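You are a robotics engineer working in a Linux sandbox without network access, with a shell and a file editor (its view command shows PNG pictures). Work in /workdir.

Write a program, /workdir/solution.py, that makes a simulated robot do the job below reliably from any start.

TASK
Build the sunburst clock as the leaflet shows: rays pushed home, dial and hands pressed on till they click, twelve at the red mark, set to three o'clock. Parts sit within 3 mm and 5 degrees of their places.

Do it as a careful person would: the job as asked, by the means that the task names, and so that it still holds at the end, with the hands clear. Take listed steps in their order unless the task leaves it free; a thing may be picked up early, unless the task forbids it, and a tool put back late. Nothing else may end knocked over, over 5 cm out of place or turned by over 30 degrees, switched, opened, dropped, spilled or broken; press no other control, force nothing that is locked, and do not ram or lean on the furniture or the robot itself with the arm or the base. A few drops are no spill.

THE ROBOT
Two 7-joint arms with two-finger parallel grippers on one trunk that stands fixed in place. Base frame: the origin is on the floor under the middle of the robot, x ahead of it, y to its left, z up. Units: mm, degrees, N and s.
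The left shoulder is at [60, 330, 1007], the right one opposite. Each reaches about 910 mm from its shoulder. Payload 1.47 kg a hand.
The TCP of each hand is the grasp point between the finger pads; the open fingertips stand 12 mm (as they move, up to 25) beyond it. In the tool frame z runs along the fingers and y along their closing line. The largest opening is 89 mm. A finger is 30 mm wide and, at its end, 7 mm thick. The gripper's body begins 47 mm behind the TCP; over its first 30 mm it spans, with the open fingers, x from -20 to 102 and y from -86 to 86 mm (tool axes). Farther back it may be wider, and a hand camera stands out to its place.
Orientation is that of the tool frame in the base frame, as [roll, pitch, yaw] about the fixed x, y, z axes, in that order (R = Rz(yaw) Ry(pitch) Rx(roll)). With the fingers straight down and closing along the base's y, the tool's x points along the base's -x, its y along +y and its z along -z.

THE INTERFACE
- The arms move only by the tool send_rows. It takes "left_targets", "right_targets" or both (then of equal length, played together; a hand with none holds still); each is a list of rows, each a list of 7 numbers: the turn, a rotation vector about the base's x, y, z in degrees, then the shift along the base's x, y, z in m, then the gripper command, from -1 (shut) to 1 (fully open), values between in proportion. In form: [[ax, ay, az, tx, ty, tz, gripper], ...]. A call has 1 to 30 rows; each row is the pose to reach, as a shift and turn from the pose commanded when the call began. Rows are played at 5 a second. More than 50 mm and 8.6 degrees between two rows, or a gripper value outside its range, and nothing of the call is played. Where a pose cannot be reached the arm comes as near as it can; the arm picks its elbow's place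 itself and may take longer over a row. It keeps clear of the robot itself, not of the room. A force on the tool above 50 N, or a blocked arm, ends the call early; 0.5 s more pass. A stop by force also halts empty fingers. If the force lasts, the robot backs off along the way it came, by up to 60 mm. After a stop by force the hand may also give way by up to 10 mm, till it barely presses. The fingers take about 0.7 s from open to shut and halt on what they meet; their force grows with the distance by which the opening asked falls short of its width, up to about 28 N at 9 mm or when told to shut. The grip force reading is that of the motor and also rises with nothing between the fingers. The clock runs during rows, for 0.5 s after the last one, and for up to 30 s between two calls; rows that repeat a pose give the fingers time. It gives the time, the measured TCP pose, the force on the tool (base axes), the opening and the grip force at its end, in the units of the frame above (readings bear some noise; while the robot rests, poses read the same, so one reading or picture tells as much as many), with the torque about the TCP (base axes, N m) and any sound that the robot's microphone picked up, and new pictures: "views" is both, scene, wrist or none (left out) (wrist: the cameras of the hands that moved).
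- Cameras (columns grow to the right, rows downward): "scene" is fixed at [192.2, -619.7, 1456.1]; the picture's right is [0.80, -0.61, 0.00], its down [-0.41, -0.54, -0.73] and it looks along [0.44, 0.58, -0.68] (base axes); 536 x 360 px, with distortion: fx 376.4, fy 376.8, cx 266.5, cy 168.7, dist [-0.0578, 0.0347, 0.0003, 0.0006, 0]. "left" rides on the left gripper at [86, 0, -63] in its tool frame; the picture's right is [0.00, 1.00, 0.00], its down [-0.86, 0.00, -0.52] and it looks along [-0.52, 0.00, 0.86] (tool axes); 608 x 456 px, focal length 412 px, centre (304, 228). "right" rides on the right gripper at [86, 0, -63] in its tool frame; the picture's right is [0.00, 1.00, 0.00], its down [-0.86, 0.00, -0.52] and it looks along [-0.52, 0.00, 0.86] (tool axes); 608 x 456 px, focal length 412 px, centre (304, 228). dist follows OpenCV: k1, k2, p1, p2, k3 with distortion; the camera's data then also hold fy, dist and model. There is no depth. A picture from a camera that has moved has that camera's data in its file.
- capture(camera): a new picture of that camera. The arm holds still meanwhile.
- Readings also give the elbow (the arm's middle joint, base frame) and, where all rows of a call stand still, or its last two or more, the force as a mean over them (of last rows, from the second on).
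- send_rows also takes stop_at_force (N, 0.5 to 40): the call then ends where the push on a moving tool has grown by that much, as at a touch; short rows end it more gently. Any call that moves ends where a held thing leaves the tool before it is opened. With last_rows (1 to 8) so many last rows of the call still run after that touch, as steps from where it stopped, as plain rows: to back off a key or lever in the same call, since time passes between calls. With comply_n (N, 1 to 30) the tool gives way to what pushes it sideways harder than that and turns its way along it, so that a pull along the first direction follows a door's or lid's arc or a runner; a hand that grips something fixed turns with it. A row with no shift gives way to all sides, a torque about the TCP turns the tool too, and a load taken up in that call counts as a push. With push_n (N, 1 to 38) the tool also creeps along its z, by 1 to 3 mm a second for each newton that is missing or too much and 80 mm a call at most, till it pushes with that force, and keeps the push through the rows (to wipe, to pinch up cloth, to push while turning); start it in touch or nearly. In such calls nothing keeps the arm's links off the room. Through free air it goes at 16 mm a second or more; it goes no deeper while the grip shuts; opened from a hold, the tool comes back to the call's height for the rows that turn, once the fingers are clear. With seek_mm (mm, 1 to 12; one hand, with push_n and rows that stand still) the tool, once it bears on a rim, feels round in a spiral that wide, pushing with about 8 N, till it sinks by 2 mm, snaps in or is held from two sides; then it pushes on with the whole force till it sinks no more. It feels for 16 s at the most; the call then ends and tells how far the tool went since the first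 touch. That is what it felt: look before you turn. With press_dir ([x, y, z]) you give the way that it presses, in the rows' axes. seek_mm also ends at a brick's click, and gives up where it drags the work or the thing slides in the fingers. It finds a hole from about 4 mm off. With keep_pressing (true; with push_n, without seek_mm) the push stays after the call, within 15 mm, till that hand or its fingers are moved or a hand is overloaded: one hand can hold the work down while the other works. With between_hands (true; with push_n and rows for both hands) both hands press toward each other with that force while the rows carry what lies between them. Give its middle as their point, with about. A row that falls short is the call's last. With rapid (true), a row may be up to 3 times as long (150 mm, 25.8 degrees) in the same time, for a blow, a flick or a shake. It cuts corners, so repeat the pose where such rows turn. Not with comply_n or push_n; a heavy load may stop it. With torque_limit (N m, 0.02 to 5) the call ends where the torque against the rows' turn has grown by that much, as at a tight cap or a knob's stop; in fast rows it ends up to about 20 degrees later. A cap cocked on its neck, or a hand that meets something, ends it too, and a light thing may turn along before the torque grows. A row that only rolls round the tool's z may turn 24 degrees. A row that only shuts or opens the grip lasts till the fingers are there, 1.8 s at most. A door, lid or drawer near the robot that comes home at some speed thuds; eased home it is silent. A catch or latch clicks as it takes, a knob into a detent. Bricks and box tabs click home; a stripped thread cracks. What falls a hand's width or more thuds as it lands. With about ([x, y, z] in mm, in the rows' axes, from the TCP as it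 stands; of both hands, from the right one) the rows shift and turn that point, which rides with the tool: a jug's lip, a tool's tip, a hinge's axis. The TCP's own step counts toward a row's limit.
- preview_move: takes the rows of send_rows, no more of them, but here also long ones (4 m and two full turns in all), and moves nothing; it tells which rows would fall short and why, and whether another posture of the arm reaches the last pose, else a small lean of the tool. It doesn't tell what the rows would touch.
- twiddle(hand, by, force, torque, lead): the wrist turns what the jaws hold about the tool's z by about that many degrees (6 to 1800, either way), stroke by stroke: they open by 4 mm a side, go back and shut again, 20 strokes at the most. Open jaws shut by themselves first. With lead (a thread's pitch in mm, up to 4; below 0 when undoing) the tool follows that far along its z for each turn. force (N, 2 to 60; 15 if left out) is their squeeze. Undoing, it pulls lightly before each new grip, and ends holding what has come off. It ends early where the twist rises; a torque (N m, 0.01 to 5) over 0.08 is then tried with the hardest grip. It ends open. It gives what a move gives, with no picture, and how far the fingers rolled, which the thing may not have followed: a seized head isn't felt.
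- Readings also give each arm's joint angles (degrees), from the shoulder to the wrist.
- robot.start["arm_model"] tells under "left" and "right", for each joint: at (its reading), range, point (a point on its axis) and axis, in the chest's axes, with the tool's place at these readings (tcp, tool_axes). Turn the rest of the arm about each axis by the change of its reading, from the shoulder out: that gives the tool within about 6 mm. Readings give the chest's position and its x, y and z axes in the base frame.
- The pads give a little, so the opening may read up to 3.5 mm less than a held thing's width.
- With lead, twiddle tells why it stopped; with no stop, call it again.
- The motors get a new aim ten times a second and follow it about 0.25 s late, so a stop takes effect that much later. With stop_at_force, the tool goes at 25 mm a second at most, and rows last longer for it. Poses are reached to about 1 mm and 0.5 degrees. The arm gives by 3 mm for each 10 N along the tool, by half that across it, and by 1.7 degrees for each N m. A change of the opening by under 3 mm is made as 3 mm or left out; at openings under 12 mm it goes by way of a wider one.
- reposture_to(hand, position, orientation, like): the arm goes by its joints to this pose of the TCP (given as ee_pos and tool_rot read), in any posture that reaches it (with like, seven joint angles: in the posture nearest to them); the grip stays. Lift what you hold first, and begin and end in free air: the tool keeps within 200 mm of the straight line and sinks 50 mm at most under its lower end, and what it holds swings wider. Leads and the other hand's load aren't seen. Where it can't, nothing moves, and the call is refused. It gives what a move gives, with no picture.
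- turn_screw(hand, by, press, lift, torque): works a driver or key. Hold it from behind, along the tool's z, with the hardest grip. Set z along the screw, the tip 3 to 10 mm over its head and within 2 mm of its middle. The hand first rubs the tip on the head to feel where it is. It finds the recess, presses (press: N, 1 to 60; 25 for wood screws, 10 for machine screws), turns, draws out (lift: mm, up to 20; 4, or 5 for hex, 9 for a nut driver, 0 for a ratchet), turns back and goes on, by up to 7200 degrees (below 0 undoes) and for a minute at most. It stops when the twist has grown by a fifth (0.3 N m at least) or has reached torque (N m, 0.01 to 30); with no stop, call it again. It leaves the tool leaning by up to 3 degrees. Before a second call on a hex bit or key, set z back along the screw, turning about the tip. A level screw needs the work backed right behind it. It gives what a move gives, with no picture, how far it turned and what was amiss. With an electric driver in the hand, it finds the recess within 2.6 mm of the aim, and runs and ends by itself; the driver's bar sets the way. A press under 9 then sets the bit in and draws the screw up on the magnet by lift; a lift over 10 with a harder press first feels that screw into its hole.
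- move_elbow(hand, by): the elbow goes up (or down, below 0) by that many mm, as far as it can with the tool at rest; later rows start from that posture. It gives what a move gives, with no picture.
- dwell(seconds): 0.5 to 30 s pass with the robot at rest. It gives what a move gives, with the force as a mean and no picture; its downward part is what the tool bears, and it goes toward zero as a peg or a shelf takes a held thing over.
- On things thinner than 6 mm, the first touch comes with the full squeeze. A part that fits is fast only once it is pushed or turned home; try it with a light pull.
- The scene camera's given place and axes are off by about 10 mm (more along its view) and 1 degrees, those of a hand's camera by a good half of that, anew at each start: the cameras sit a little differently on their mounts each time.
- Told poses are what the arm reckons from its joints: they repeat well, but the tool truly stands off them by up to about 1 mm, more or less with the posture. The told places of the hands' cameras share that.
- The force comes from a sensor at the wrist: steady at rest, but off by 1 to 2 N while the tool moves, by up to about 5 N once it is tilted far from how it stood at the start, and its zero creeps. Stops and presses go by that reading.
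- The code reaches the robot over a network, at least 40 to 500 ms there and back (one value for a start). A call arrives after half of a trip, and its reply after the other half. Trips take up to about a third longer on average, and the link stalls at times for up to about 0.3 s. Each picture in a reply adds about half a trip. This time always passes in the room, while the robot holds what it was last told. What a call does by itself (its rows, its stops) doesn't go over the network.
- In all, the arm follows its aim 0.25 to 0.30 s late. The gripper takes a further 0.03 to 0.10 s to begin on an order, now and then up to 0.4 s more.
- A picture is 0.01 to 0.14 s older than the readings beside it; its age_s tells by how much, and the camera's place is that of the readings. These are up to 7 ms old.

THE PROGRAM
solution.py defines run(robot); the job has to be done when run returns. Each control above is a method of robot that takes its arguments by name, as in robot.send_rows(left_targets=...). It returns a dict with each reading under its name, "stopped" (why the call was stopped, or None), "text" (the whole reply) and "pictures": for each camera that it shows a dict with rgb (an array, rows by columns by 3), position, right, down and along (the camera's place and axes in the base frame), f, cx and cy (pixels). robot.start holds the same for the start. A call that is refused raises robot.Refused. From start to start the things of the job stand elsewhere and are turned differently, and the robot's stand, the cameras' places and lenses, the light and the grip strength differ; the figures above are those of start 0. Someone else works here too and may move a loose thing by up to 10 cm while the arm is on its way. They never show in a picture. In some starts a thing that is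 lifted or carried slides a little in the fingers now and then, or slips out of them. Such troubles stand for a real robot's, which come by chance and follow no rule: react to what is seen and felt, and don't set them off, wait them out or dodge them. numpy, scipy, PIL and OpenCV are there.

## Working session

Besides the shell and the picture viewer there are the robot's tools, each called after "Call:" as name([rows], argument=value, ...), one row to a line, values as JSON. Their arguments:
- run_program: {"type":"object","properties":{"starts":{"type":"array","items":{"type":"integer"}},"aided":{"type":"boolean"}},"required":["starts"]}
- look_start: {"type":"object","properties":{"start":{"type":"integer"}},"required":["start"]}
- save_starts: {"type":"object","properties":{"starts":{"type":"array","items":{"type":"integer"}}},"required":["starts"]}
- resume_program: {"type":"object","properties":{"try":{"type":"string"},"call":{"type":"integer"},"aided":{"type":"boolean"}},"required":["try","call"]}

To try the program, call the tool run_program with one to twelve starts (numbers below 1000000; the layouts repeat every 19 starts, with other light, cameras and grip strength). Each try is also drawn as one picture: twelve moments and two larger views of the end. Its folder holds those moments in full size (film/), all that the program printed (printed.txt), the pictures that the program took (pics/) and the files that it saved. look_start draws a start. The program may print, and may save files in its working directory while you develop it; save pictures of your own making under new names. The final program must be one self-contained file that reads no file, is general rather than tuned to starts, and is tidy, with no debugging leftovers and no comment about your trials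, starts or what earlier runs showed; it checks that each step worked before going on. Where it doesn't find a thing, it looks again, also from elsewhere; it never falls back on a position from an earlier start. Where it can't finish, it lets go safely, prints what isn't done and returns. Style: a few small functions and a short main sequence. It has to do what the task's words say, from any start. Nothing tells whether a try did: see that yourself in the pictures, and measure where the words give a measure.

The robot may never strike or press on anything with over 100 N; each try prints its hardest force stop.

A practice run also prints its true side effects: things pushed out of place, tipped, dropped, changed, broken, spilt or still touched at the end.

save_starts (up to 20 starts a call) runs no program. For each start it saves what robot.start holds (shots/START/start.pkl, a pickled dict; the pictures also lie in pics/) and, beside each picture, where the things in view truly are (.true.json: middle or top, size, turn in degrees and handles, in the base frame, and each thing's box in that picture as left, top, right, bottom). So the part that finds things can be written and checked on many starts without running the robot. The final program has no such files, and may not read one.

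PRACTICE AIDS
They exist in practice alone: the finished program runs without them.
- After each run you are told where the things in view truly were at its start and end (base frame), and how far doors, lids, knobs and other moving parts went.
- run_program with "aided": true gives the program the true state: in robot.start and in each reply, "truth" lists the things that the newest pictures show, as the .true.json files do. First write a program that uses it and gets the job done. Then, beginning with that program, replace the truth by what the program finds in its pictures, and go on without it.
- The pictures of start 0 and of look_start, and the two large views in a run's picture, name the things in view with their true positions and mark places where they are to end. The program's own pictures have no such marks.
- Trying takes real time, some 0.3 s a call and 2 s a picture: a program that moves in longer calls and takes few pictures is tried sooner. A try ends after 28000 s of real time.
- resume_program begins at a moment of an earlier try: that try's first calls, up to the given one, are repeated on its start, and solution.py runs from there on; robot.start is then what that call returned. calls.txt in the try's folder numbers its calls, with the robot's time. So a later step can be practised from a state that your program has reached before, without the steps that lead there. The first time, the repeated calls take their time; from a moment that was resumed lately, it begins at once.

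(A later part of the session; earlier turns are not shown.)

```bash
cd /workdir/s; cat c_vision.py d_survey.py
```

```text
# ---------------------------------------------------------------- seeing


def hull_of(pixels):
    return cv2.convexHull(pixels.astype(np.float32), returnPoints=False)[:, 0]


def depth_in(corners, pixels):
    """How far pixels lie inside a convex outline."""
    sides = unit(np.roll(corners, -1, 0) - corners)
    normals = np.stack([-sides[:, 1], sides[:, 0]])
    return (pixels @ normals - (corners * normals.T).sum(1)).min(1)


def sample(image, pixels):
    pixels = pixels.astype(np.float32)
    return cv2.remap(image, pixels[..., 0], pixels[..., 1], cv2.INTER_LINEAR)


class View:
    """A wrist camera's picture and the pose of the tool that took it. Fingers of the listed arms are masked."""

    def __init__(self, picture, arm, masked):
        self.picture = picture
        self.rgb = np.asarray(picture["rgb"], np.float32)
        self.focal = picture["f"]
        self.centre = np.array([picture["cx"], picture["cy"]]) - 0.5
        self.tool = arm.pose
        self.set_mount(arm.mount)
        self.tone = np.log(self.rgb + 16)
        gx, gy = (ndimage.gaussian_filter(self.tone, (1, 1, 0), order) for order in ((0, 1, 0), (1, 0, 0)))
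        self.slopes = gx + 1j * gy
        square = ndimage.gaussian_filter((self.slopes ** 2).sum(2), 0.7)
        self.grain = square / (abs(square) + 0.04 ** 2)
        self.clear = np.pad(np.ones(np.array(square.shape) - 4, np.float32), 2)
        for hand, side in product(masked, (1, -1)):
            self.hide(hand.pose([(x, side * (hand.gap / 2 + y), fingertip(hand.gap) - back) for x in (15, -15)
                                 for back, thick in ((0, 7), (20, 14), (60, 24)) for y in (0, thick)]))

    def set_mount(self, mount):
        self.place = self.tool(CAMERA_PLACE + mount[:3])
        self.axes = turn(mount[3:]) @ CAMERA_AXES @ self.tool.axes.T

    def hide(self, corners):
        """Leaves out what lies behind a convex body."""
        if ((corners - self.place) @ self.axes[2]).min() > 20:
            pixels = self.project(corners)
            outline = np.rint(pixels[hull_of(pixels)]).astype(np.int32)
            cv2.fillConvexPoly(self.clear, outline, 0)
            cv2.polylines(self.clear, [outline], True, 0, 4)
            self.grain *= self.clear

    def project(self, points):
        seen = (points - self.place) @ self.axes.T
        return self.centre + self.focal * seen[..., :2] / np.maximum(seen[..., 2:], 1.0)

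    def sight(self, pixel):
        return (pixel - self.centre) / self.focal @ self.axes[:2] + self.axes[2]

    def on_level(self, pixel, z):
        sight = self.sight(pixel)
        return self.place + sight * (z - self.place[2]) / min(sight[2], -0.05)

    def shading(self, tint):
        """Points across each edge to the side that has more of a colour."""
        slope = self.slopes @ np.array(tint, np.float32)
        return slope / np.hypot(abs(slope), 0.025) * self.clear

    def colour(self, points, tint):
        return np.median(sample(self.tone, self.project(points)[None])[0] @ tint)

    def green(self, pose, x, y):
        """Does a mat show at this place in a pose's frame?"""
        return self.colour(pose([(x + k, y, 0) for k in (-2, 0, 2)]), NOT_GREEN) < -0.08

    def outline(self, kind, pose):
        """Rows of (point, direction, sort of line) that should show, in the part's axes."""
        hulls = [piece[hull_of(self.project(pose(piece)))] for piece in kind.pieces]
        flat = [self.project(pose(hull)) for hull in hulls]
        step = max(2.0, self.focal * 1.5 / np.linalg.norm(pose.place - self.place))
        rows = [kind.lines]
        for hull, corners in zip(hulls, flat):
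            way = np.r_[0, np.cumsum(np.linalg.norm(np.roll(corners, -1, 0) - corners, axis=1))]
            stops = np.linspace(0, way[-1], int(min(way[-1] / step, 200)) + 4)[1:-1]
            i = np.searchsorted(way, stops) - 1
            sides = (np.roll(hull, -1, 0) - hull)[i]
            points = hull[i] + sides * ((stops - way[i]) / (way[i + 1] - way[i]))[:, None]
            pixels, free = self.project(pose(points)), np.ones(len(points), bool)
            for other in flat:
                if other is not corners:
                    free &= depth_in(other, pixels) < -1
            rows.append(np.c_[points, unit(sides), 0 * stops][free])
        return np.vstack(rows)

    def trace(self, rows, pose):
        """Pixels and inward normals of an outline."""
        pixels = self.project(pose(rows[:, :3]))
        ahead = unit(self.project(pose(rows[:, :3] + 0.1 * rows[:, 3:6])) - pixels)
        return pixels, np.stack([-ahead[:, 1], ahead[:, 0]], 1)

    def edges(self, rows, pose, reach):
        """The outline's points that have an edge within reach, with that edge's pixels and normals."""
        pixels, normals = self.trace(rows, pose)
        across = np.arange(-reach - 3, reach + 3.1, 0.5)
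        line = pixels[:, None] + across[:, None] * normals[:, None]
        sideways = normals[:, None, ::-1] * [1, -1]
        profile = sum(sample(self.rgb, line + k * sideways) for k in (-1.5, -0.5, 0.5, 1.5)) / 4
        slope = np.linalg.norm(ndimage.gaussian_filter1d(profile, 1.6, 1, 1), axis=2) * 2
        dip = ndimage.gaussian_filter1d(profile.mean(2), 3.0, 1, 2) * 12
        strength = np.where(rows[:, 6:] == TICK, dip, slope)
        best = np.argmax((strength * (1 - 0.4 * (across / (reach + 1)) ** 2))[:, 6:-6], 1) + 6
        before, peak, after = (strength[np.arange(len(best)), best + k] for k in (-1, 0, 1))
        offset = across[best] + 0.25 * np.clip((before - after) / np.minimum(before - 2 * peak + after, -1e-6), -2, 2)
        found = pixels + offset[:, None] * normals
        good = (peak > 0.03 * (profile.mean((1, 2)) + 16)) & (sample(self.clear, found[None])[0] > 0.9)
        return rows[good, :3], found[good], normals[good]

    def agreement(self, kind, pose, tint=None):
        """Near 1 where edges (of that colour, if one is given) run along the whole outline, near 0 by chance."""
        rows = self.outline(kind, pose)
        pixels, normals = self.trace(rows[rows[:, 6] == EDGE] if tint else rows, pose)
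        flow, power = (self.shading(tint), 1) if tint else (self.grain, 2)
        votes = sample(np.dstack([flow.real, flow.imag]), pixels[None])[0] @ [1, 1j]
        shown = max(sample(self.clear, pixels[None]).sum(), 0.6 * len(pixels))
        return (votes * (normals @ [1, -1j]) ** power).real.sum() / shown

    def red_heading(self, kind, place):
        """Where the red mark lies round a drum or dial."""
        headings = np.arange(0, 360, 2.0)
        points = place + kind.red * np.array([along(a) for a in headings])
        red, green, blue = sample(self.rgb, self.project(points)[None])[0].T
        redness = (red - 2 * green + blue) / (red + green + blue + 40)
        return headings[np.argmax(ndimage.gaussian_filter1d(redness, 1.5, mode="wrap"))]


def misses(view, seen, pose):
    points, pixels, normals = seen
    return ((view.project(pose(points)) - pixels) * normals).sum(1)


def refine(views, kind, guess, doubt, start):
    """Draws a pose onto the pictures' edges. Doubt: how far its shift and turn may be off."""
    change = np.array(start, float)
    stiffness = 1 / np.square(doubt, dtype=float)
    widest = np.clip(2.5 * views[-1].focal / np.linalg.norm(guess.place - views[-1].place), 2, 5)
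    for reach in np.rint(2 * np.interp(range(5), [0, 3], [widest, 2])) / 2:
        pose = guess.nudged(change)
        seen = [view.edges(view.outline(kind, pose), pose, reach) for view in views]

        def errors(trial):
            moved = guess.nudged(trial)
            return np.concatenate([misses(view, s, moved) for view, s in zip(views, seen)])

        slopes = np.array([(errors(change + d) - errors(change)) * 100 for d in np.eye(6) / 100]).T
        for _ in range(3):
            error = errors(change)
            weight = 1 / (1 + (error * 4 / reach) ** 2) / reach ** 2
            change -= np.linalg.solve(slopes.T @ (slopes * weight[:, None]) + np.diag(stiffness),
                                      slopes.T @ (weight * error) + stiffness * change)
    pose = guess.nudged(change)
    pose.score = min(view.agreement(kind, pose) for view in views)
    return pose


def crossing(views, place, pixel):
    """Where the last view's sight line through a pixel passes the first view's through a place, or its level."""
    first, last = views[0], views[-1]
    ways = np.c_[unit(last.sight(pixel)), unit(first.place - place), np.zeros(3)]
    level = last.on_level(pixel, place[2])
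    if first is last or abs(ways[:, 0] @ ways[:, 1]) > 0.98:
        return level
    return level + ways[:, 0] * np.linalg.lstsq(ways, place - level, rcond=None)[0][0]


def locate(views, kind, guess, doubt, tries=3):
    """Finds a part near a guess, first by sliding its outline over the last picture."""
    view = views[-1]
    span = 2 * int(max(doubt[:2]) * view.focal / np.linalg.norm(guess.place - view.place)) + 2
    shifts = np.array(list(product(range(-span, span + 1, 2), repeat=2)))
    soft = np.pad(ndimage.gaussian_filter(view.grain, 1.0), 1)
    rows = view.outline(kind, guess)[::1 if kind.red else 2]
    yaws = 3.0 * np.arange(-(2 * doubt[5] // 3), 2 * doubt[5] // 3 + 1)
    options = []
    for pitch, yaw in product((-20, -10, 0, 10, 20) if doubt[4] > 8 else (0,), yaws):
        pixels, normals = view.trace(rows, guess.nudged(np.array([0, 0, 0, 0, pitch, yaw])))
        at = np.clip(np.rint(pixels + shifts[:, None] + 1).astype(int), 0, np.array(soft.shape[::-1]) - 1)
        votes = (soft[at[..., 1], at[..., 0]] @ (normals @ [1, -1j]) ** 2).real
        place = crossing(views, guess.place, view.project(guess.place) + shifts[np.argmax(votes)])
        options.append((votes.max(), np.r_[(place - guess.place) @ guess.axes, 0, pitch, yaw]))
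    options.sort(key=lambda option: -option[0])
    return max((refine(views, kind, guess, doubt, start) for _, start in options[:tries]), key=lambda pose: pose.score)


def candidates(view, kind, tint, z, count):
    """Likely poses of a part anywhere in a picture taken from straight above."""
    flow, power = (view.shading(tint), 1) if tint else (view.grain, 2)
    soft = ndimage.gaussian_filter(flow, 1.0)[::2, ::2]
    size = [fft.next_fast_len(n + 60) for n in soft.shape]
    spectrum = fft.fft2(soft, size)
    middle = view.on_level(view.centre, z)
    rows = view.outline(kind, Pose(middle, np.eye(3)))
    rows = rows[rows[:, 6] == EDGE] if tint else rows
    headings = np.arange(0, 90 if kind.red else 360, 4.0)
    votes = []
    for heading in headings:
        pixels, normals = view.trace(rows, Pose(middle, spin(heading)))
        at = np.rint((pixels - view.centre) / 2).astype(int)
        stencil = np.zeros(size, np.complex64)
        np.add.at(stencil, (at[:, 1] % size[0], at[:, 0] % size[1]), (normals @ [1, 1j]) ** power / len(rows))
        votes.append(fft.ifft2(spectrum * fft.fft2(stencil).conj()).real[:soft.shape[0], :soft.shape[1]])
    best, which = np.max(votes, 0), np.argmax(votes, 0)
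    peaks = np.argwhere((best == ndimage.maximum_filter(best, 7)) & (best > 0.15))
    for peak in sorted(peaks, key=lambda peak: -best[tuple(peak)])[:count]:
        place = view.on_level(2.0 * peak[::-1], z)
        yield Pose(place, spin(view.red_heading(kind, place) if kind.red else headings[which[tuple(peak)]]))


def overlaps(part, other):
    return (abs(part.local(other.place)[:2]) < [50, 7]).all()


def detect(view, kind, table, slack=0.0):
    """The parts of a kind that a picture from straight above shows, best first."""
    found, kept = [], []
    for tint, height in kind.looks:
        handicap = 0 if tint or kind.red else 0.15      # plain edges fit a slim outline by chance
        for guess in candidates(view, kind, tint, table + height, kind.count):
            found.append(locate([view], kind, guess, kind.doubt, 1))
            found[-1].score = (found[-1].score + view.agreement(kind, found[-1], tint)) / 2 - handicap
    for pose in sorted(found, key=lambda pose: -pose.score):
        if pose.score > kind.plain - slack and not any(overlaps(other, pose) for other in kept):
            kept.append(pose)
    return kept

# ---------------------------------------------------------------- finding things

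SWEEP = 182           # radius that the clock needs to turn
MAT_HEIGHT = 8
FINGER_ROOM = 25      # from a rod's middle line
GRID = np.stack(np.meshgrid(np.arange(400, 1000, 4.0), np.arange(-800, 600, 4.0), 0.0, indexing="ij"), -1)[:, :, 0]
FINGER_EDGES = Kind("fingers", [], (9, 9, 4, 1, 1, 1), 0.5, lines=np.array([
    (*((a + (b - a) * t) * [1, side, 1]), *(unit(b - a) * [1, side, 1]), 0)
    for side in (1, -1) for t in np.linspace(0.1, 0.9, 10)
    for a, b in np.array([[(-11, 44.58, 10.61), (11, 44.58, 10.61)], [(-14.55, 44.58, -9.4), (-14.55, 44.58, 6.6)],
                          [(15.17, 47.6, 10.34), (15.17, 51.1, 10.34)], [(15.98, 51.42, -3.4), (15.98, 51.42, 8.6)]])]))


def has_click(sounds):
    return any("snap" in sound or "click" in sound for sound in sounds)


class Job:
    """The arms and what is known of the room."""

    def __init__(self, robot):
        readings, self.sounds = dict(robot.start), []   # what was heard since a part last went on the spindle
        self.left, self.right = (Arm(robot, name, readings, self.sounds) for name in ("left", "right"))
        self.left.partner, self.right.partner = self.right, self.left
        self.table = 730.0                              # its height, measured with the cameras' mounts
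        self.clock = Pose([650, 0, 754], np.eye(3))     # middle of the drum's top, x toward the red mark
        self.room = None                                # for each cell of the grid, the bare table round it
        self.spot = None                                # where the clock has room to turn
        self.lanes = {}                                 # headings from which the rays go in
        self.filled = set()                             # sockets that a ray has gone into
        self.nudged = set()                             # those of them whose ray has just been pushed again
        self.missed = []                                # places where a loose ray could not be gripped
        self.placed = []                                # parts on the spindle, from the bottom up

    def nearer_arm(self, point):
        """The arm on that side; the other makes room."""
        arm = self.left if point[1] > 0 else self.right
        arm.partner.park()
        return arm

    def clicked(self, kind):
        return kind in self.placed[:-1] or has_click(self.sounds)


def expect(views, kind, guess, doubt):
    pose = locate(views, kind, guess, doubt)
    if pose.score < 0.5:
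        raise Setback(f"the {kind.name} is not where it was")
    return pose


def mat_beside(job, view, rod):
    """How far a rod beside the mat must shift along its y to leave the fingers room."""
    flat = Pose(at_height(rod.place, job.table + MAT_HEIGHT), spin(rod.heading))
    if not any(view.green(flat, x, 10) and view.green(flat, x, -10) for x in range(-50, 30, 10)):
        for gap, side in product(range(10, FINGER_ROOM), (1, -1)):
            if any(view.green(flat, x, gap * side) for x in (-13, 0, 13)):
                return float(side * (gap - 1 - FINGER_ROOM))
    return 0.0


def turn_to_go(job, view, kind, ray):
    """Rays go front first, but those by the clock before and those tight by the mat after all others."""
    tight = kind is ROD and abs(mat_beside(job, view, ray)) > 11
    return ray.score < kind.plain, from_rod(job.clock.place, ray) > SWEEP + 35, tight, ray.place[0]


def sightings(job, arm, kind, wanted):
    """Places where a part seems to be, from one outlook after another."""
    first, arm.trouble = arm.trouble[-1:], []
    for outlook in (*first, *product((665, 580, 780), arm.side * np.array([300, 480, 60]))):
        view = arm.look_down(at_height(outlook, job.table), 470)
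        found = [pose for pose in detect(view, kind, job.table, 0.08)
                 if wanted(view, pose) and pose.place[1] * arm.side > -260]
        if kind.lying:
            found.sort(key=lambda pose: turn_to_go(job, view, kind, pose))
        yield from (pose.place for pose in found[:4])


def find(job, arm, kind, hints=(), wanted=lambda view, pose: True, height=250):
    """Gives a view of a part from straight above, and its pose."""
    for place in chain(hints, sightings(job, arm, kind, wanted)):
        view = arm.look_down(place, height)
        found = [pose for pose in detect(view, kind, job.table)
                 if wanted(view, pose) and apart(pose.place, place) < 0.25 * height]
        if found:
            return view, min(found, key=lambda pose: apart(pose.place, place) if kind.lying else -pose.score)
    raise Setback(f"no {kind.name} is in sight")


def level(job, pose):
    return Pose(at_height(pose.place, job.table + DRUM_HEIGHT), spin(pose.heading))


def see_drum(job, arm):
    """Finds the drum anew. Gives a view from above."""
    view, drum = find(job, arm, DRUM, [job.clock.place], height=370)
    job.clock = level(job, expect([view], DRUM, level(job, drum), (2, 2, 0.3, 0.1, 0.1, 1)))
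    return view


def see_fingers(arm, views):
    """A view of the open fingers against the brightest of several backgrounds, and their edges in it."""
    view = View({**views[0].picture, "rgb": np.max([v.rgb for v in views], 0)}, arm, ())
    fits = [locate([view], FINGER_EDGES, view.tool.shifted(off * view.axes[2]), FINGER_EDGES.doubt, 1)
            for off in range(-32, 33, 4)]
    return view, view.edges(FINGER_EDGES.lines, max(fits, key=lambda fit: fit.score), 2)


def calibrate(job, arm):
    """Works out how the camera sits on the hand, from the drum and the fingertips. Gives the table's height."""
    any_scale = replace(DRUM, looks=[(None, DRUM_HEIGHT + off) for off in range(-28, 29, 14)])
    drum = find(job, arm, any_scale, [job.clock.place], height=400)[1]
    job.clock, outward = drum, arm.outward(drum.place)
    views = [arm.look_at(drum.place + aside * along(outward + 90), distance, tool_axes(outward, 25, outward))
             for distance, aside in ((320, 0), (220, 65), (220, -65), (150, 0))]
    marks = [view.edges(DRUM_MARKS, expect([view], DRUM, drum, (8, 8, 12, 1, 1, 3)), 2) for view in views]
    fingers, tips = see_fingers(arm, views)

    def errors(values):
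        for view in (*views, fingers):
            view.set_mount(values[:6])
        pose = drum.nudged([*values[6:9], 0, 0, values[9]])
        return np.concatenate([*(misses(view, seen, pose) / 2 for view, seen in zip(views, marks)),
                               misses(fingers, tips, fingers.tool), values[:3] / 50])

    fit = least_squares(errors, least_squares(errors, np.zeros(10)).x, loss="cauchy", f_scale=0.3)
    if np.percentile(abs(fit.fun), 80) > 0.5 or len(tips[0]) < 40:
        raise Setback(f"the {arm.name} camera's pictures do not agree")
    arm.mount = fit.x[:6]
    return drum(fit.x[6:9])[2] - DRUM_HEIGHT


def bare_table(view, table):
    """Which cells of the grid show plain wood."""
    red, green, blue = ndimage.gaussian_filter(view.tone, (1.5, 1.5, 0)).transpose(2, 0, 1)
    wood = (green - blue < 0.42) & ((red > 5.55) | (red - green > 0.02) & (green - blue > 0.08) & (green > 4.1))
    return sample(wood * view.clear, view.project(GRID + table * UP)) > 0.5


def room_in(cells):
    return 4.0 * ndimage.distance_transform_edt(cells)


def value_at(cells, points):
    at = np.clip(np.rint((points - GRID[0, 0])[..., :2] / 4).astype(int), 0, np.array(cells.shape) - 1)
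    return cells[at[..., 0], at[..., 1]]


def from_rod(points, rod):
    """Distance of points from a rod's middle line, seen from above."""
    x, y, _ = np.moveaxis(Pose(rod.place, spin(rod.heading)).local(points), -1, 0)
    return np.hypot(x - np.clip(x, -64, 50), y)


def survey(job):
    """Gives the cells of bare table and the rods that lie on it."""
    views = []
    for arm, stations in ((job.right, (-20, -245, -470)), (job.left, (60, 300))):
        arm.partner.park()
        views += [arm.look_down(np.array([685, y, job.table]), 470) for y in stations]
    see_drum(job, job.left)
    return read_table(job, views)


def read_table(job, views):
    bare = np.any([bare_table(view, job.table) for view in views], 0) | (apart(GRID, job.clock.place) < 80)
    labels = ndimage.label(ndimage.binary_opening(bare, np.ones((3, 3))))[0]
    bare = labels == value_at(labels, job.clock.place)
    holes = ndimage.label(~bare)[0]
    bare |= np.bincount(holes.ravel())[holes] < 15
    rods = [rod for view in views[:3] for rod in detect(view, ROD, job.table)]
    return bare, [rod for rod in rods if value_at(room_in(~bare), rod.place) < 30]


def choose_spot(job, bare, rods):
    """Picks the place to work at, and the headings from which the rays can be laid before the drum."""
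    x = GRID[..., 0]
    front = np.median([x[np.argmax(column), 0] for column in bare.T if column.any()])
    free = bare | (x < front + 12)
    near_rod = np.any([np.zeros_like(bare), *(from_rod(GRID, rod) < 22 for rod in rods)], 0)
    cleared = room_in(free | ndimage.binary_closing(free, np.ones((9, 9))) & near_rod)
    merit = np.minimum(cleared, SWEEP + 8) * 10 + 2 * np.minimum(room_in(free), SWEEP + 16)
    merit -= 0.3 * abs(x - 600) + 0.2 * abs(GRID[..., 1])
    for arm, lane in ((job.left, 60), (job.right, -75)):
        merit -= 20 * np.maximum(apart(GRID + 135 * along(lane), arm.shoulder) - 685, 0)
        merit -= 20 * np.maximum(apart(GRID, arm.shoulder) - (700 if arm is job.left else 750), 0)
    job.room = room_in(bare & ndimage.binary_opening(free, np.ones((11, 11))))
    job.spot = GRID.reshape(-1, 3)[np.argmax(merit - 1e6 * (x < front + 80))]
    for arm, kind, reach in ((job.left, WALNUT, 208), (job.right, ROD, 188)):
        def worth(lane):
            room = value_at(cleared, job.spot + reach * along(lane))
            strain = max(apart(job.spot + 135 * along(lane), arm.shoulder) - 695, 0)
            return min(room, 16) - 0.1 * abs(abs(lane) - 75) - strain
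        job.lanes[kind] = max(arm.side * np.arange(40, 96, 5), key=worth)
```

```bash
cd /workdir/s; cat e_handling.py f_rays.py
```

```text
# ---------------------------------------------------------------- handling

CARRY = 70      # height over the table at which parts travel


def lowest(tool, gap, normal=UP):
    """Level of the fingers' lowest corner, along a normal."""
    x, y, z = normal @ tool.axes
    return normal @ tool.place + fingertip(gap) * z - 15 * abs(x) - (gap / 2 + 7) * abs(y)


def across_flats(dial, heading):
    """The heading nearest to the given one at which the jaws meet two flats of the dial's eight-sided knob."""
    return heading + wrap(dial.heading + 22.5 - heading, 45)


def grip_axes(arm, kind, part):
    """The most upright way to hold a part that the arm can reach, with the camera well off the table."""
    outward = arm.outward(part.place)
    heading = across_flats(part, outward) if kind is DIAL else part.heading
    frame = part.axes if kind is WALNUT else turn(tilt_of(part.axes[:, 2])) @ spin(heading)
    options = [(abs(pitch) + 2.5 * abs(roll) + flip / 20 + max(abs(wrap(heading + flip - outward)) - 145, 0),
                frame @ turn([roll, 0, 0]) @ turn([0, pitch, 0]) @ tool_axes(flip))
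               for pitch, roll, flip in product(range(-48, 49, 3), range(-27, 28, 3), (0, 180))]
    for _, axes in sorted(options, key=lambda option: option[0]):
        if axes[2, 0] > -0.25 and arm.reaches(part.place, axes[:, 2]):
            return axes
    raise Setback(f"the {kind.name} is out of reach")


def grip_pose(job, kind, part, axes):
    """Where the tool grips a part: between the fingertips, toward their low corner if they lean."""
    normal = UP if kind.lying else part.axes[:, 2]
    floor = max(job.table, part.place[2] - kind.under) if kind.lying else normal @ part.place
    corner = -10 * np.clip(normal @ axes[:, 0] / 0.42, -1, 1)
    tool = Pose(part([0, 0, kind.grip]) - axes @ [corner, 0, fingertip(kind.width) - 4.5], axes)
    deepest = min(lowest(tool, gap, normal) for gap in (kind.width, kind.opening))
    clearance = 0.4 if kind is ROD else 1.2
    return tool.shifted(max(0, floor + clearance - deepest) * normal)


def close_on(arm, kind, tool):
    """Comes down round a part and grips it."""
    arm.opening = kind.opening
    if arm.feel(tool) > 6:
        raise Setback(f"the fingers met something on the way to the {kind.name}")
    if arm.readings["stopped"] and kind is not ROD:
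        arm.ease(arm.pose.shifted(0.7 * UP))
    arm.grip(kind)


def draw_aside(job, arm, rod, axes, shift):
    """Comes down round a rod, leaning away from the mat, and draws it off the mat's edge. Gives its new pose."""
    away = unit(shift)
    leaning = grip_pose(job, ROD, rod, turn(13 * np.cross(UP, away)) @ axes).shifted(1.5 * away)
    arm.go(leaning.nudged([0, 0, -25, 0, 0, 0]))
    arm.feel(leaning.shifted(1.2 * UP))
    arm.ease(arm.pose.shifted(shift - 1.5 * away + 0.5 * UP))
    return rod.shifted(shift)


def pick_up(job, arm, kind, view, part):
    """Takes a second, closer look at a part, grips and lifts it. Gives its pose in the tool's frame."""
    arm.opening = WIDE_OPEN if kind is DIAL else kind.opening
    for doubt in ((8, 8, 8, *np.array(kind.doubt[3:]) + [1, 5, 0]), (3, 3, 3, 3, 3, 2)):
        tool = grip_pose(job, kind, part, grip_axes(arm, kind, part))
        arm.go(tool.nudged([0, 0, -45, 0, 0, 0]))
        part, before = expect([view, arm.view()], kind, part, doubt), part
        if np.linalg.norm(part.place - before.place) < 12:
            break
    part.place[2] = max(part.place[2], job.table + kind.lying)
    axes = grip_axes(arm, kind, part)
    if np.linalg.norm(turn_vector(axes @ tool.axes.T)) > 20:
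        arm.go(grip_pose(job, kind, part, axes).nudged([0, 0, -45, 0, 0, 0]))
    shift = mat_beside(job, view, part) if kind is ROD and part.place[2] < job.table + 9 else 0
    if abs(shift) > 2:
        part = draw_aside(job, arm, part, axes, shift * along(part.heading + 90))
    close_on(arm, kind, grip_pose(job, kind, part, axes))
    arm.source = arm.pose
    held = arm.pose.inverse() @ part
    held.place[1] = 0
    arm.go(arm.pose.shifted(max(20, job.table + CARRY - part.place[2]) * UP))
    return held


def bring_over(job, arm, tool):
    """Carries what the hand holds to just over a pose of the tool."""
    arm.go(Pose(at_height(tool.place, max(arm.tcp[2], tool.place[2] + 20)), tool.axes))
    arm.go(tool.shifted(20 * UP))
    if arm.gap < 5:
        raise Setback("the part has slipped from the fingers")


def lay_down(job, arm, kind, held, pose):
    """Lays a ray on the table, with the jaws level."""
    x = unit(held.axes[:, 0] * [1, 0, 1])
    y = np.array([0, np.sign(held.axes[1, 1]), 0])
    tool = pose @ Pose(held.place, np.c_[x, y, np.cross(x, y)]).inverse()
    tool = tool.shifted(max(0.5, job.table + 1 - lowest(tool, kind.width)) * UP)
    bring_over(job, arm, tool)
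    arm.feel(tool)
    withdraw(job, arm, kind)


def withdraw(job, arm, kind):
    arm.jaws(kind.opening)
    arm.rise(job.table + 130)


def let_go(job, arm):
    """Puts back or sets down whatever the hand holds, opens it and takes it out of the way."""
    def lift():
        arm.move(arm.pose.shifted(max(0, job.table + 130 - arm.tcp[2]) * UP))

    if arm.tcp[2] < job.table + 120:
        arm.trouble.append(arm.tcp)
    if arm.opening == 0:
        arm.steady_force()
        if arm.gap > 3:
            if arm.source:
                lift()
                arm.move(Pose(at_height(arm.source.place, arm.tcp[2]), arm.source.axes))
                arm.move(arm.source.shifted(20 * UP))
            arm.feel(arm.pose.shifted((job.table - lowest(arm.pose, arm.gap)) * UP))
        arm.jaws(min(arm.gap + 14, WIDE_OPEN))
    lift()
    arm.park()


def grip_spindle(job, arm, toward, camera_side):
    axes = tool_axes(camera_side, 20, toward)
    offset = 10.5 * UP - 22 * axes[:, 2]
    arm.opening = WIDE_OPEN
    arm.go(Pose(job.clock.place + offset + 75 * UP, axes))
    job.clock = level(job, expect([arm.view()], DRUM, job.clock, (6, 6, 0.3, 0.1, 0.1, 4)))
    arm.opening = DRUM.opening
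    arm.go(Pose(job.clock.place + offset + 30 * UP, axes))
    close_on(arm, DRUM, Pose(job.clock.place + offset, axes))


def turn_clock(job, arm, angle):
    """Lifts the clock by its spindle and sets it down on the work spot, turned by that angle or a part of it."""
    angle /= np.ceil(abs(angle) / 75 + 1e-6)
    toward = arm.outward(job.clock.place) - angle / 2
    grip_spindle(job, arm, toward, toward)
    shift, offset = at_height(job.spot - job.clock.place, 0), arm.tcp - job.clock.place
    lift = UP * (7 if np.linalg.norm(shift) < 12 else 20)
    parts = np.linspace(0, 1, int(max(abs(angle) / 5, np.linalg.norm(shift) / 15)) + 2)
    path = [(0, 0.5), *((t, 1) for t in parts), (1, 1), (1, 0.6), (1, 0.3), (1, 0.1), (1, 0), (1, 0)]
    if not arm.play([(angle * t * UP, spin(angle * t) @ offset - offset + shift * t + lift * up) for t, up in path]):
        raise Setback("the clock did not turn freely")
    job.clock = Pose(job.clock.place + shift, spin(job.clock.heading + angle))
    job.nudged.clear()
    withdraw(job, arm, DRUM)

# ---------------------------------------------------------------- the rays

SOCKET_HEIGHT = 11
DRUM_WALL = 60
TENON = 24
DROOP = np.array([0, 0, -1.3, 0, 2.0, 0])       # of a ray in its socket
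SOCKETS = {WALNUT: range(0, 360, 60), ROD: range(30, 360, 60)}     # counted from the red mark


def in_socket(job, kind, socket, out=0.0):
    """Pose of a ray in line with a socket, so far short of home."""
    heading = job.clock.heading + socket
    return Pose(at_height(job.clock.place + (kind.home + out) * along(heading), job.table + SOCKET_HEIGHT), spin(heading))


def inspect(job, view, kind):
    """Tells for each socket that holds a ray how far that is short of home."""
    view.hide(job.clock(ring(62, 4, 32)[:, :3]))
    state = {}
    for socket in SOCKETS[kind]:
        fits = [locate([view], kind, in_socket(job, kind, socket, out).nudged(DROOP), (4, 1.5, 0.3, 0.3, 0.3, 1), 1)
                for out in (0, 13)]
        ray, home = max(fits, key=lambda pose: pose.score), in_socket(job, kind, socket)
        out, aside, _ = home.local(ray.place)
        in_line = abs(aside) < 4 and abs(wrap(ray.heading - home.heading)) < 6
        if ray.score > (0.35 if socket in job.filled else 0.55) and in_line and -5 < out < TENON - 3:
            state[socket] = out
    return state


def clearance(job, points):
    """How far points on the table are from the mats, the table's edge and the clock."""
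    fitted = [from_rod(points, in_socket(job, WALNUT, socket, 15)) - 10 for socket in job.filled]
    return np.min([value_at(job.room, points), apart(points, job.clock.place) - DRUM_WALL, *fitted], 0)


def hindrance(job, arm, ray, margin=0):
    """How much room or reach the fingers lack to take a ray off the table from straight above."""
    fingers = ray([(x, y, 0) for x in (-12, 0, 12) for y in (-22, 22)])
    return max(6 - clearance(job, fingers).min(), apart(ray.place, arm.shoulder) - UPRIGHT_REACH, -margin) + margin


def way_out(job, arm, ray):
    """The shortest free way along the table to where a ray can be gripped."""
    body = ray([(x, 0, 0) for x in range(-60, 77, 8)])

    def cost(shift):
        path = body + np.linspace(0.1, 1, 10)[:, None, None] * shift
        scraping = np.maximum(12 - clearance(job, path), 0).max(1)
        return np.linalg.norm(shift) + 10 * (hindrance(job, arm, ray.shifted(shift), 10) + scraping.mean() + scraping[-1])

    return min((way * along(heading) for way in range(20, 180, 10) for heading in range(0, 360, 15)), key=cost)


def slide_free(job, arm, kind, ray):
    """Sets the shut fingertips on a ray and slides it to a better place."""
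    shift = way_out(job, arm, ray)
    axes = arm.least_lean(ray.place, arm.outward(ray.place), 10)
    tool = Pose(ray.place - axes @ [-12, 0, fingertip(0)], axes)
    arm.opening = 0
    arm.go(tool.shifted(45 * UP))
    arm.feel(tool.shifted((job.table + kind.lying - ray.place[2]) * UP))
    parts = [0, 0, *np.linspace(0, 1, int(np.linalg.norm(shift) / 7) + 2), 1]
    arm.play([(np.zeros(3), shift * t) for t in parts], push_n=5, press_dir=[0, 0, -1])
    arm.rise(job.table + 130)
    arm.trouble.append(ray.place + shift)


def tip_over(job, arm):
    """Takes a walnut ray that stands on its edge and lets it go, leaning, before the drum, so that it lies flat."""
    def no_rail(view, ray):
        return max(view.agreement(ON_EDGE, ray.nudged([x, 0, 0, 0, 0, 0])) for x in (-60, 60)) < 0.7 * ray.score

    held = pick_up(job, arm, ON_EDGE, *find(job, arm, ON_EDGE, wanted=no_rail))
    lane = job.lanes[WALNUT]
    axes = tool_axes(lane + 180 * (held.axes[0, 0] < 0), 30, lane - 90)
    tool = Pose(at_height(job.clock.place + 137 * along(lane), job.table + 14) - axes @ held.place, axes)
    bring_over(job, arm, tool)
    arm.feel(tool)
    arm.jaws(17)
    arm.ease(arm.pose.shifted(8 * along(lane + 90) - 30 * axes[:, 2]))
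    arm.rise(job.table + 130)
    arm.trouble.append(tool.place)


def take_ray(job, arm, kind):
    """Picks up the next loose ray; one that lies badly is slid free first. Gives its pose in the tool's frame."""
    def loose(view, ray):
        tenon_end = ray([DRUM_WALL - TENON - kind.home, 0, 0])
        seated = any(overlaps(in_socket(job, kind, other), ray) for other in job.filled)
        rail = kind is WALNUT and any(view.green(ray.shifted(4 * UP), 0, y) for y in (-8, 8))
        return apart(tenon_end, job.clock.place) > DRUM_WALL - 3 and not seated and not rail

    for slides in range(6):
        try:
            view, ray = find(job, arm, kind, wanted=loose)
        except Setback:
            if kind is WALNUT:
                tip_over(job, arm)
            raise
        tries = 3
        if kind is WALNUT and value_at(job.room, ray.place) > 0:
            tries = 0 if hindrance(job, arm, ray) > 0 else 1
        if slides == 5 or sum(apart(ray.place, place) < 20 for place in job.missed) < tries:
            break
        slide_free(job, arm, kind, ray)
        job.missed.clear()
    job.missed.append(ray.place)
    held = pick_up(job, arm, kind, view, ray)
    job.missed.pop()
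    return held


def fetch_ray(job, arm, kind, socket):
    """Brings a loose ray and lays it on the table before a socket."""
    held = take_ray(job, arm, kind)
    before = in_socket(job, kind, socket, TENON + 11)
    ray = Pose(at_height(before.place, job.table + kind.lying), before.axes @ turn([0, -kind.sag, 0]))
    lay_down(job, arm, kind, held, ray)
    return ray


def hold_both(job, arm, kind, ray):
    """The other hand takes the spindle, this one the ray, upright. Gives the ray's pose in the tool's frame."""
    arm.opening = WIDE_OPEN
    arm.go(Pose(ray.place + 150 * UP, tool_axes(ray.heading)))
    grip_spindle(job, arm.partner, ray.heading, ray.heading + 180)
    view = arm.view()
    job.clock = level(job, expect([view], DRUM, job.clock, (3, 3, 0.3, 0.1, 0.1, 2)))
    ray = expect([view], kind, ray, (9, 9, 0.3, 0.3, 0.3, 8))
    tool = grip_pose(job, kind, ray, tool_axes(ray.heading))
    arm.opening = kind.opening
    arm.go(tool.shifted(25 * UP))
    close_on(arm, kind, tool)
    held = arm.pose.inverse() @ ray
    held.place[1] = 0
    return held


def start_tenon(job, arm, kind, socket, held):
    """Lines the ray up with the socket and feels its tenon in. Gives the ray's pose in the tool's frame."""
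    mouth, before = (in_socket(job, kind, socket, TENON + gap) for gap in (3, 9))
    arm.ease(arm.pose.shifted((SOCKET_HEIGHT - kind.lying) * UP))
    arm.ease(before @ held.inverse())
    view = arm.view()
    held = view.tool.inverse() @ expect([view], kind, view.tool @ held, (1, 1.5, 0.1, 0.1, 0.1, 4))
    offsets = 1.3 * np.array([(0, 0, 0), (0, 0, 1), (0, 0, -1), (0, 1, 0), (0, -1, 0), (0, 0, 2), (0, 0, -2)])
    if not arm.probe(mouth @ held.inverse(), -9 * mouth.axes[:, 0], offsets @ mouth.axes.T):
        arm.ease(before @ held.inverse())
        raise Setback(f"the {kind.name} does not enter its socket")
    job.filled.add(socket)
    return held


def push_home(job, arm, kind, socket, held):
    """Slides the ray in, then both hands press toward each other and relax."""
    home = in_socket(job, kind, socket)
    inward = -home.axes[:, 0]
    arm.ease(arm.pose.shifted((home.local(arm.pose(held.place))[0] - 1) * inward))
    for stroke in ((2, 4, 6, 6, 6), (-2, -4, -5, -5)):
        against = arm.partner.rows([(np.zeros(3), -inward * way) for way in stroke])
        if not arm.play([(np.zeros(3), inward * way) for way in stroke], **against):
            raise Setback("the push was stopped")


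def fit_ray(job, arm, kind, socket):
    held = hold_both(job, arm, kind, fetch_ray(job, arm, kind, socket))
    push_home(job, arm, kind, socket, start_tenon(job, arm, kind, socket, held))
    job.nudged.clear()
    withdraw(job, arm, kind)
    withdraw(job, arm.partner, DRUM)


def nudge_ray(job, kind, socket, out):
    """Pushes a ray that has worked its way out home again. The clock's weight holds against it."""
    ray = in_socket(job, kind, socket, out).nudged(DROOP)
    arm = job.nearer_arm(ray.place)
    outward = arm.outward(ray.place)
    heading = outward + wrap(ray.heading - outward, 180)
    tool = grip_pose(job, kind, ray, arm.least_lean(ray.place, heading))
    arm.opening = kind.opening
    arm.go(tool.shifted(80 * UP))
    arm.go(tool.shifted(25 * UP))
    close_on(arm, kind, tool)
    arm.ease(arm.pose.shifted(-(out + 1.5) * along(ray.heading)))
    job.nudged.add(socket)
    withdraw(job, arm, kind)


def all_home(job, states, limit):
    """True if no ray sticks out by more than the limit; else the worst is pushed again."""
    proud = [(kind, socket, out) for kind, state in states.items() for socket, out in state.items()
             if out > (max(limit, 2.3) if socket in job.nudged else limit)]
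    if proud:
        nudge_ray(job, *max(proud, key=lambda ray: ray[2]))
    return not proud


def next_socket(job, kind, empty):
    """The empty socket that takes the least turning. The heavy rods must keep the clock in balance."""
    def cost(socket):
        pull = sum(along(other) for other in SOCKETS[kind] if other == socket or other not in empty)
        lopsided = kind is ROD and np.linalg.norm(pull) > 1.5
        return abs(wrap(job.lanes[kind] - socket - job.clock.heading - 2)) + 180 * lopsided

    return min(empty, key=cost)


def fit_rays(job, arm, kind):
    """One step toward six rays of a kind that are home. True once they are."""
    arm.partner.park()
    view = see_drum(job, arm)
    states = {other: inspect(job, view, other) for other in (WALNUT, ROD)}
    job.filled = {*states[WALNUT], *states[ROD]}
    if kind is ROD and len(states[WALNUT]) < 6:
        arm.park()
        arm, kind = arm.partner, WALNUT
    empty = [socket for socket in SOCKETS[kind] if socket not in job.filled]
    if not all_home(job, states, 3.5 if empty else 1.3):
        return False
    if empty:
        socket = next_socket(job, kind, empty)
        angle = wrap(job.lanes[kind] - socket - job.clock.heading)
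        if abs(angle) > 6 or apart(job.clock.place, job.spot) > 6:
            turn_clock(job, arm if apart(job.clock.place, arm.shoulder) < 755 else job.nearer_arm(job.clock.place), angle)
        else:
            fit_ray(job, arm, kind, socket)
    return not empty
```

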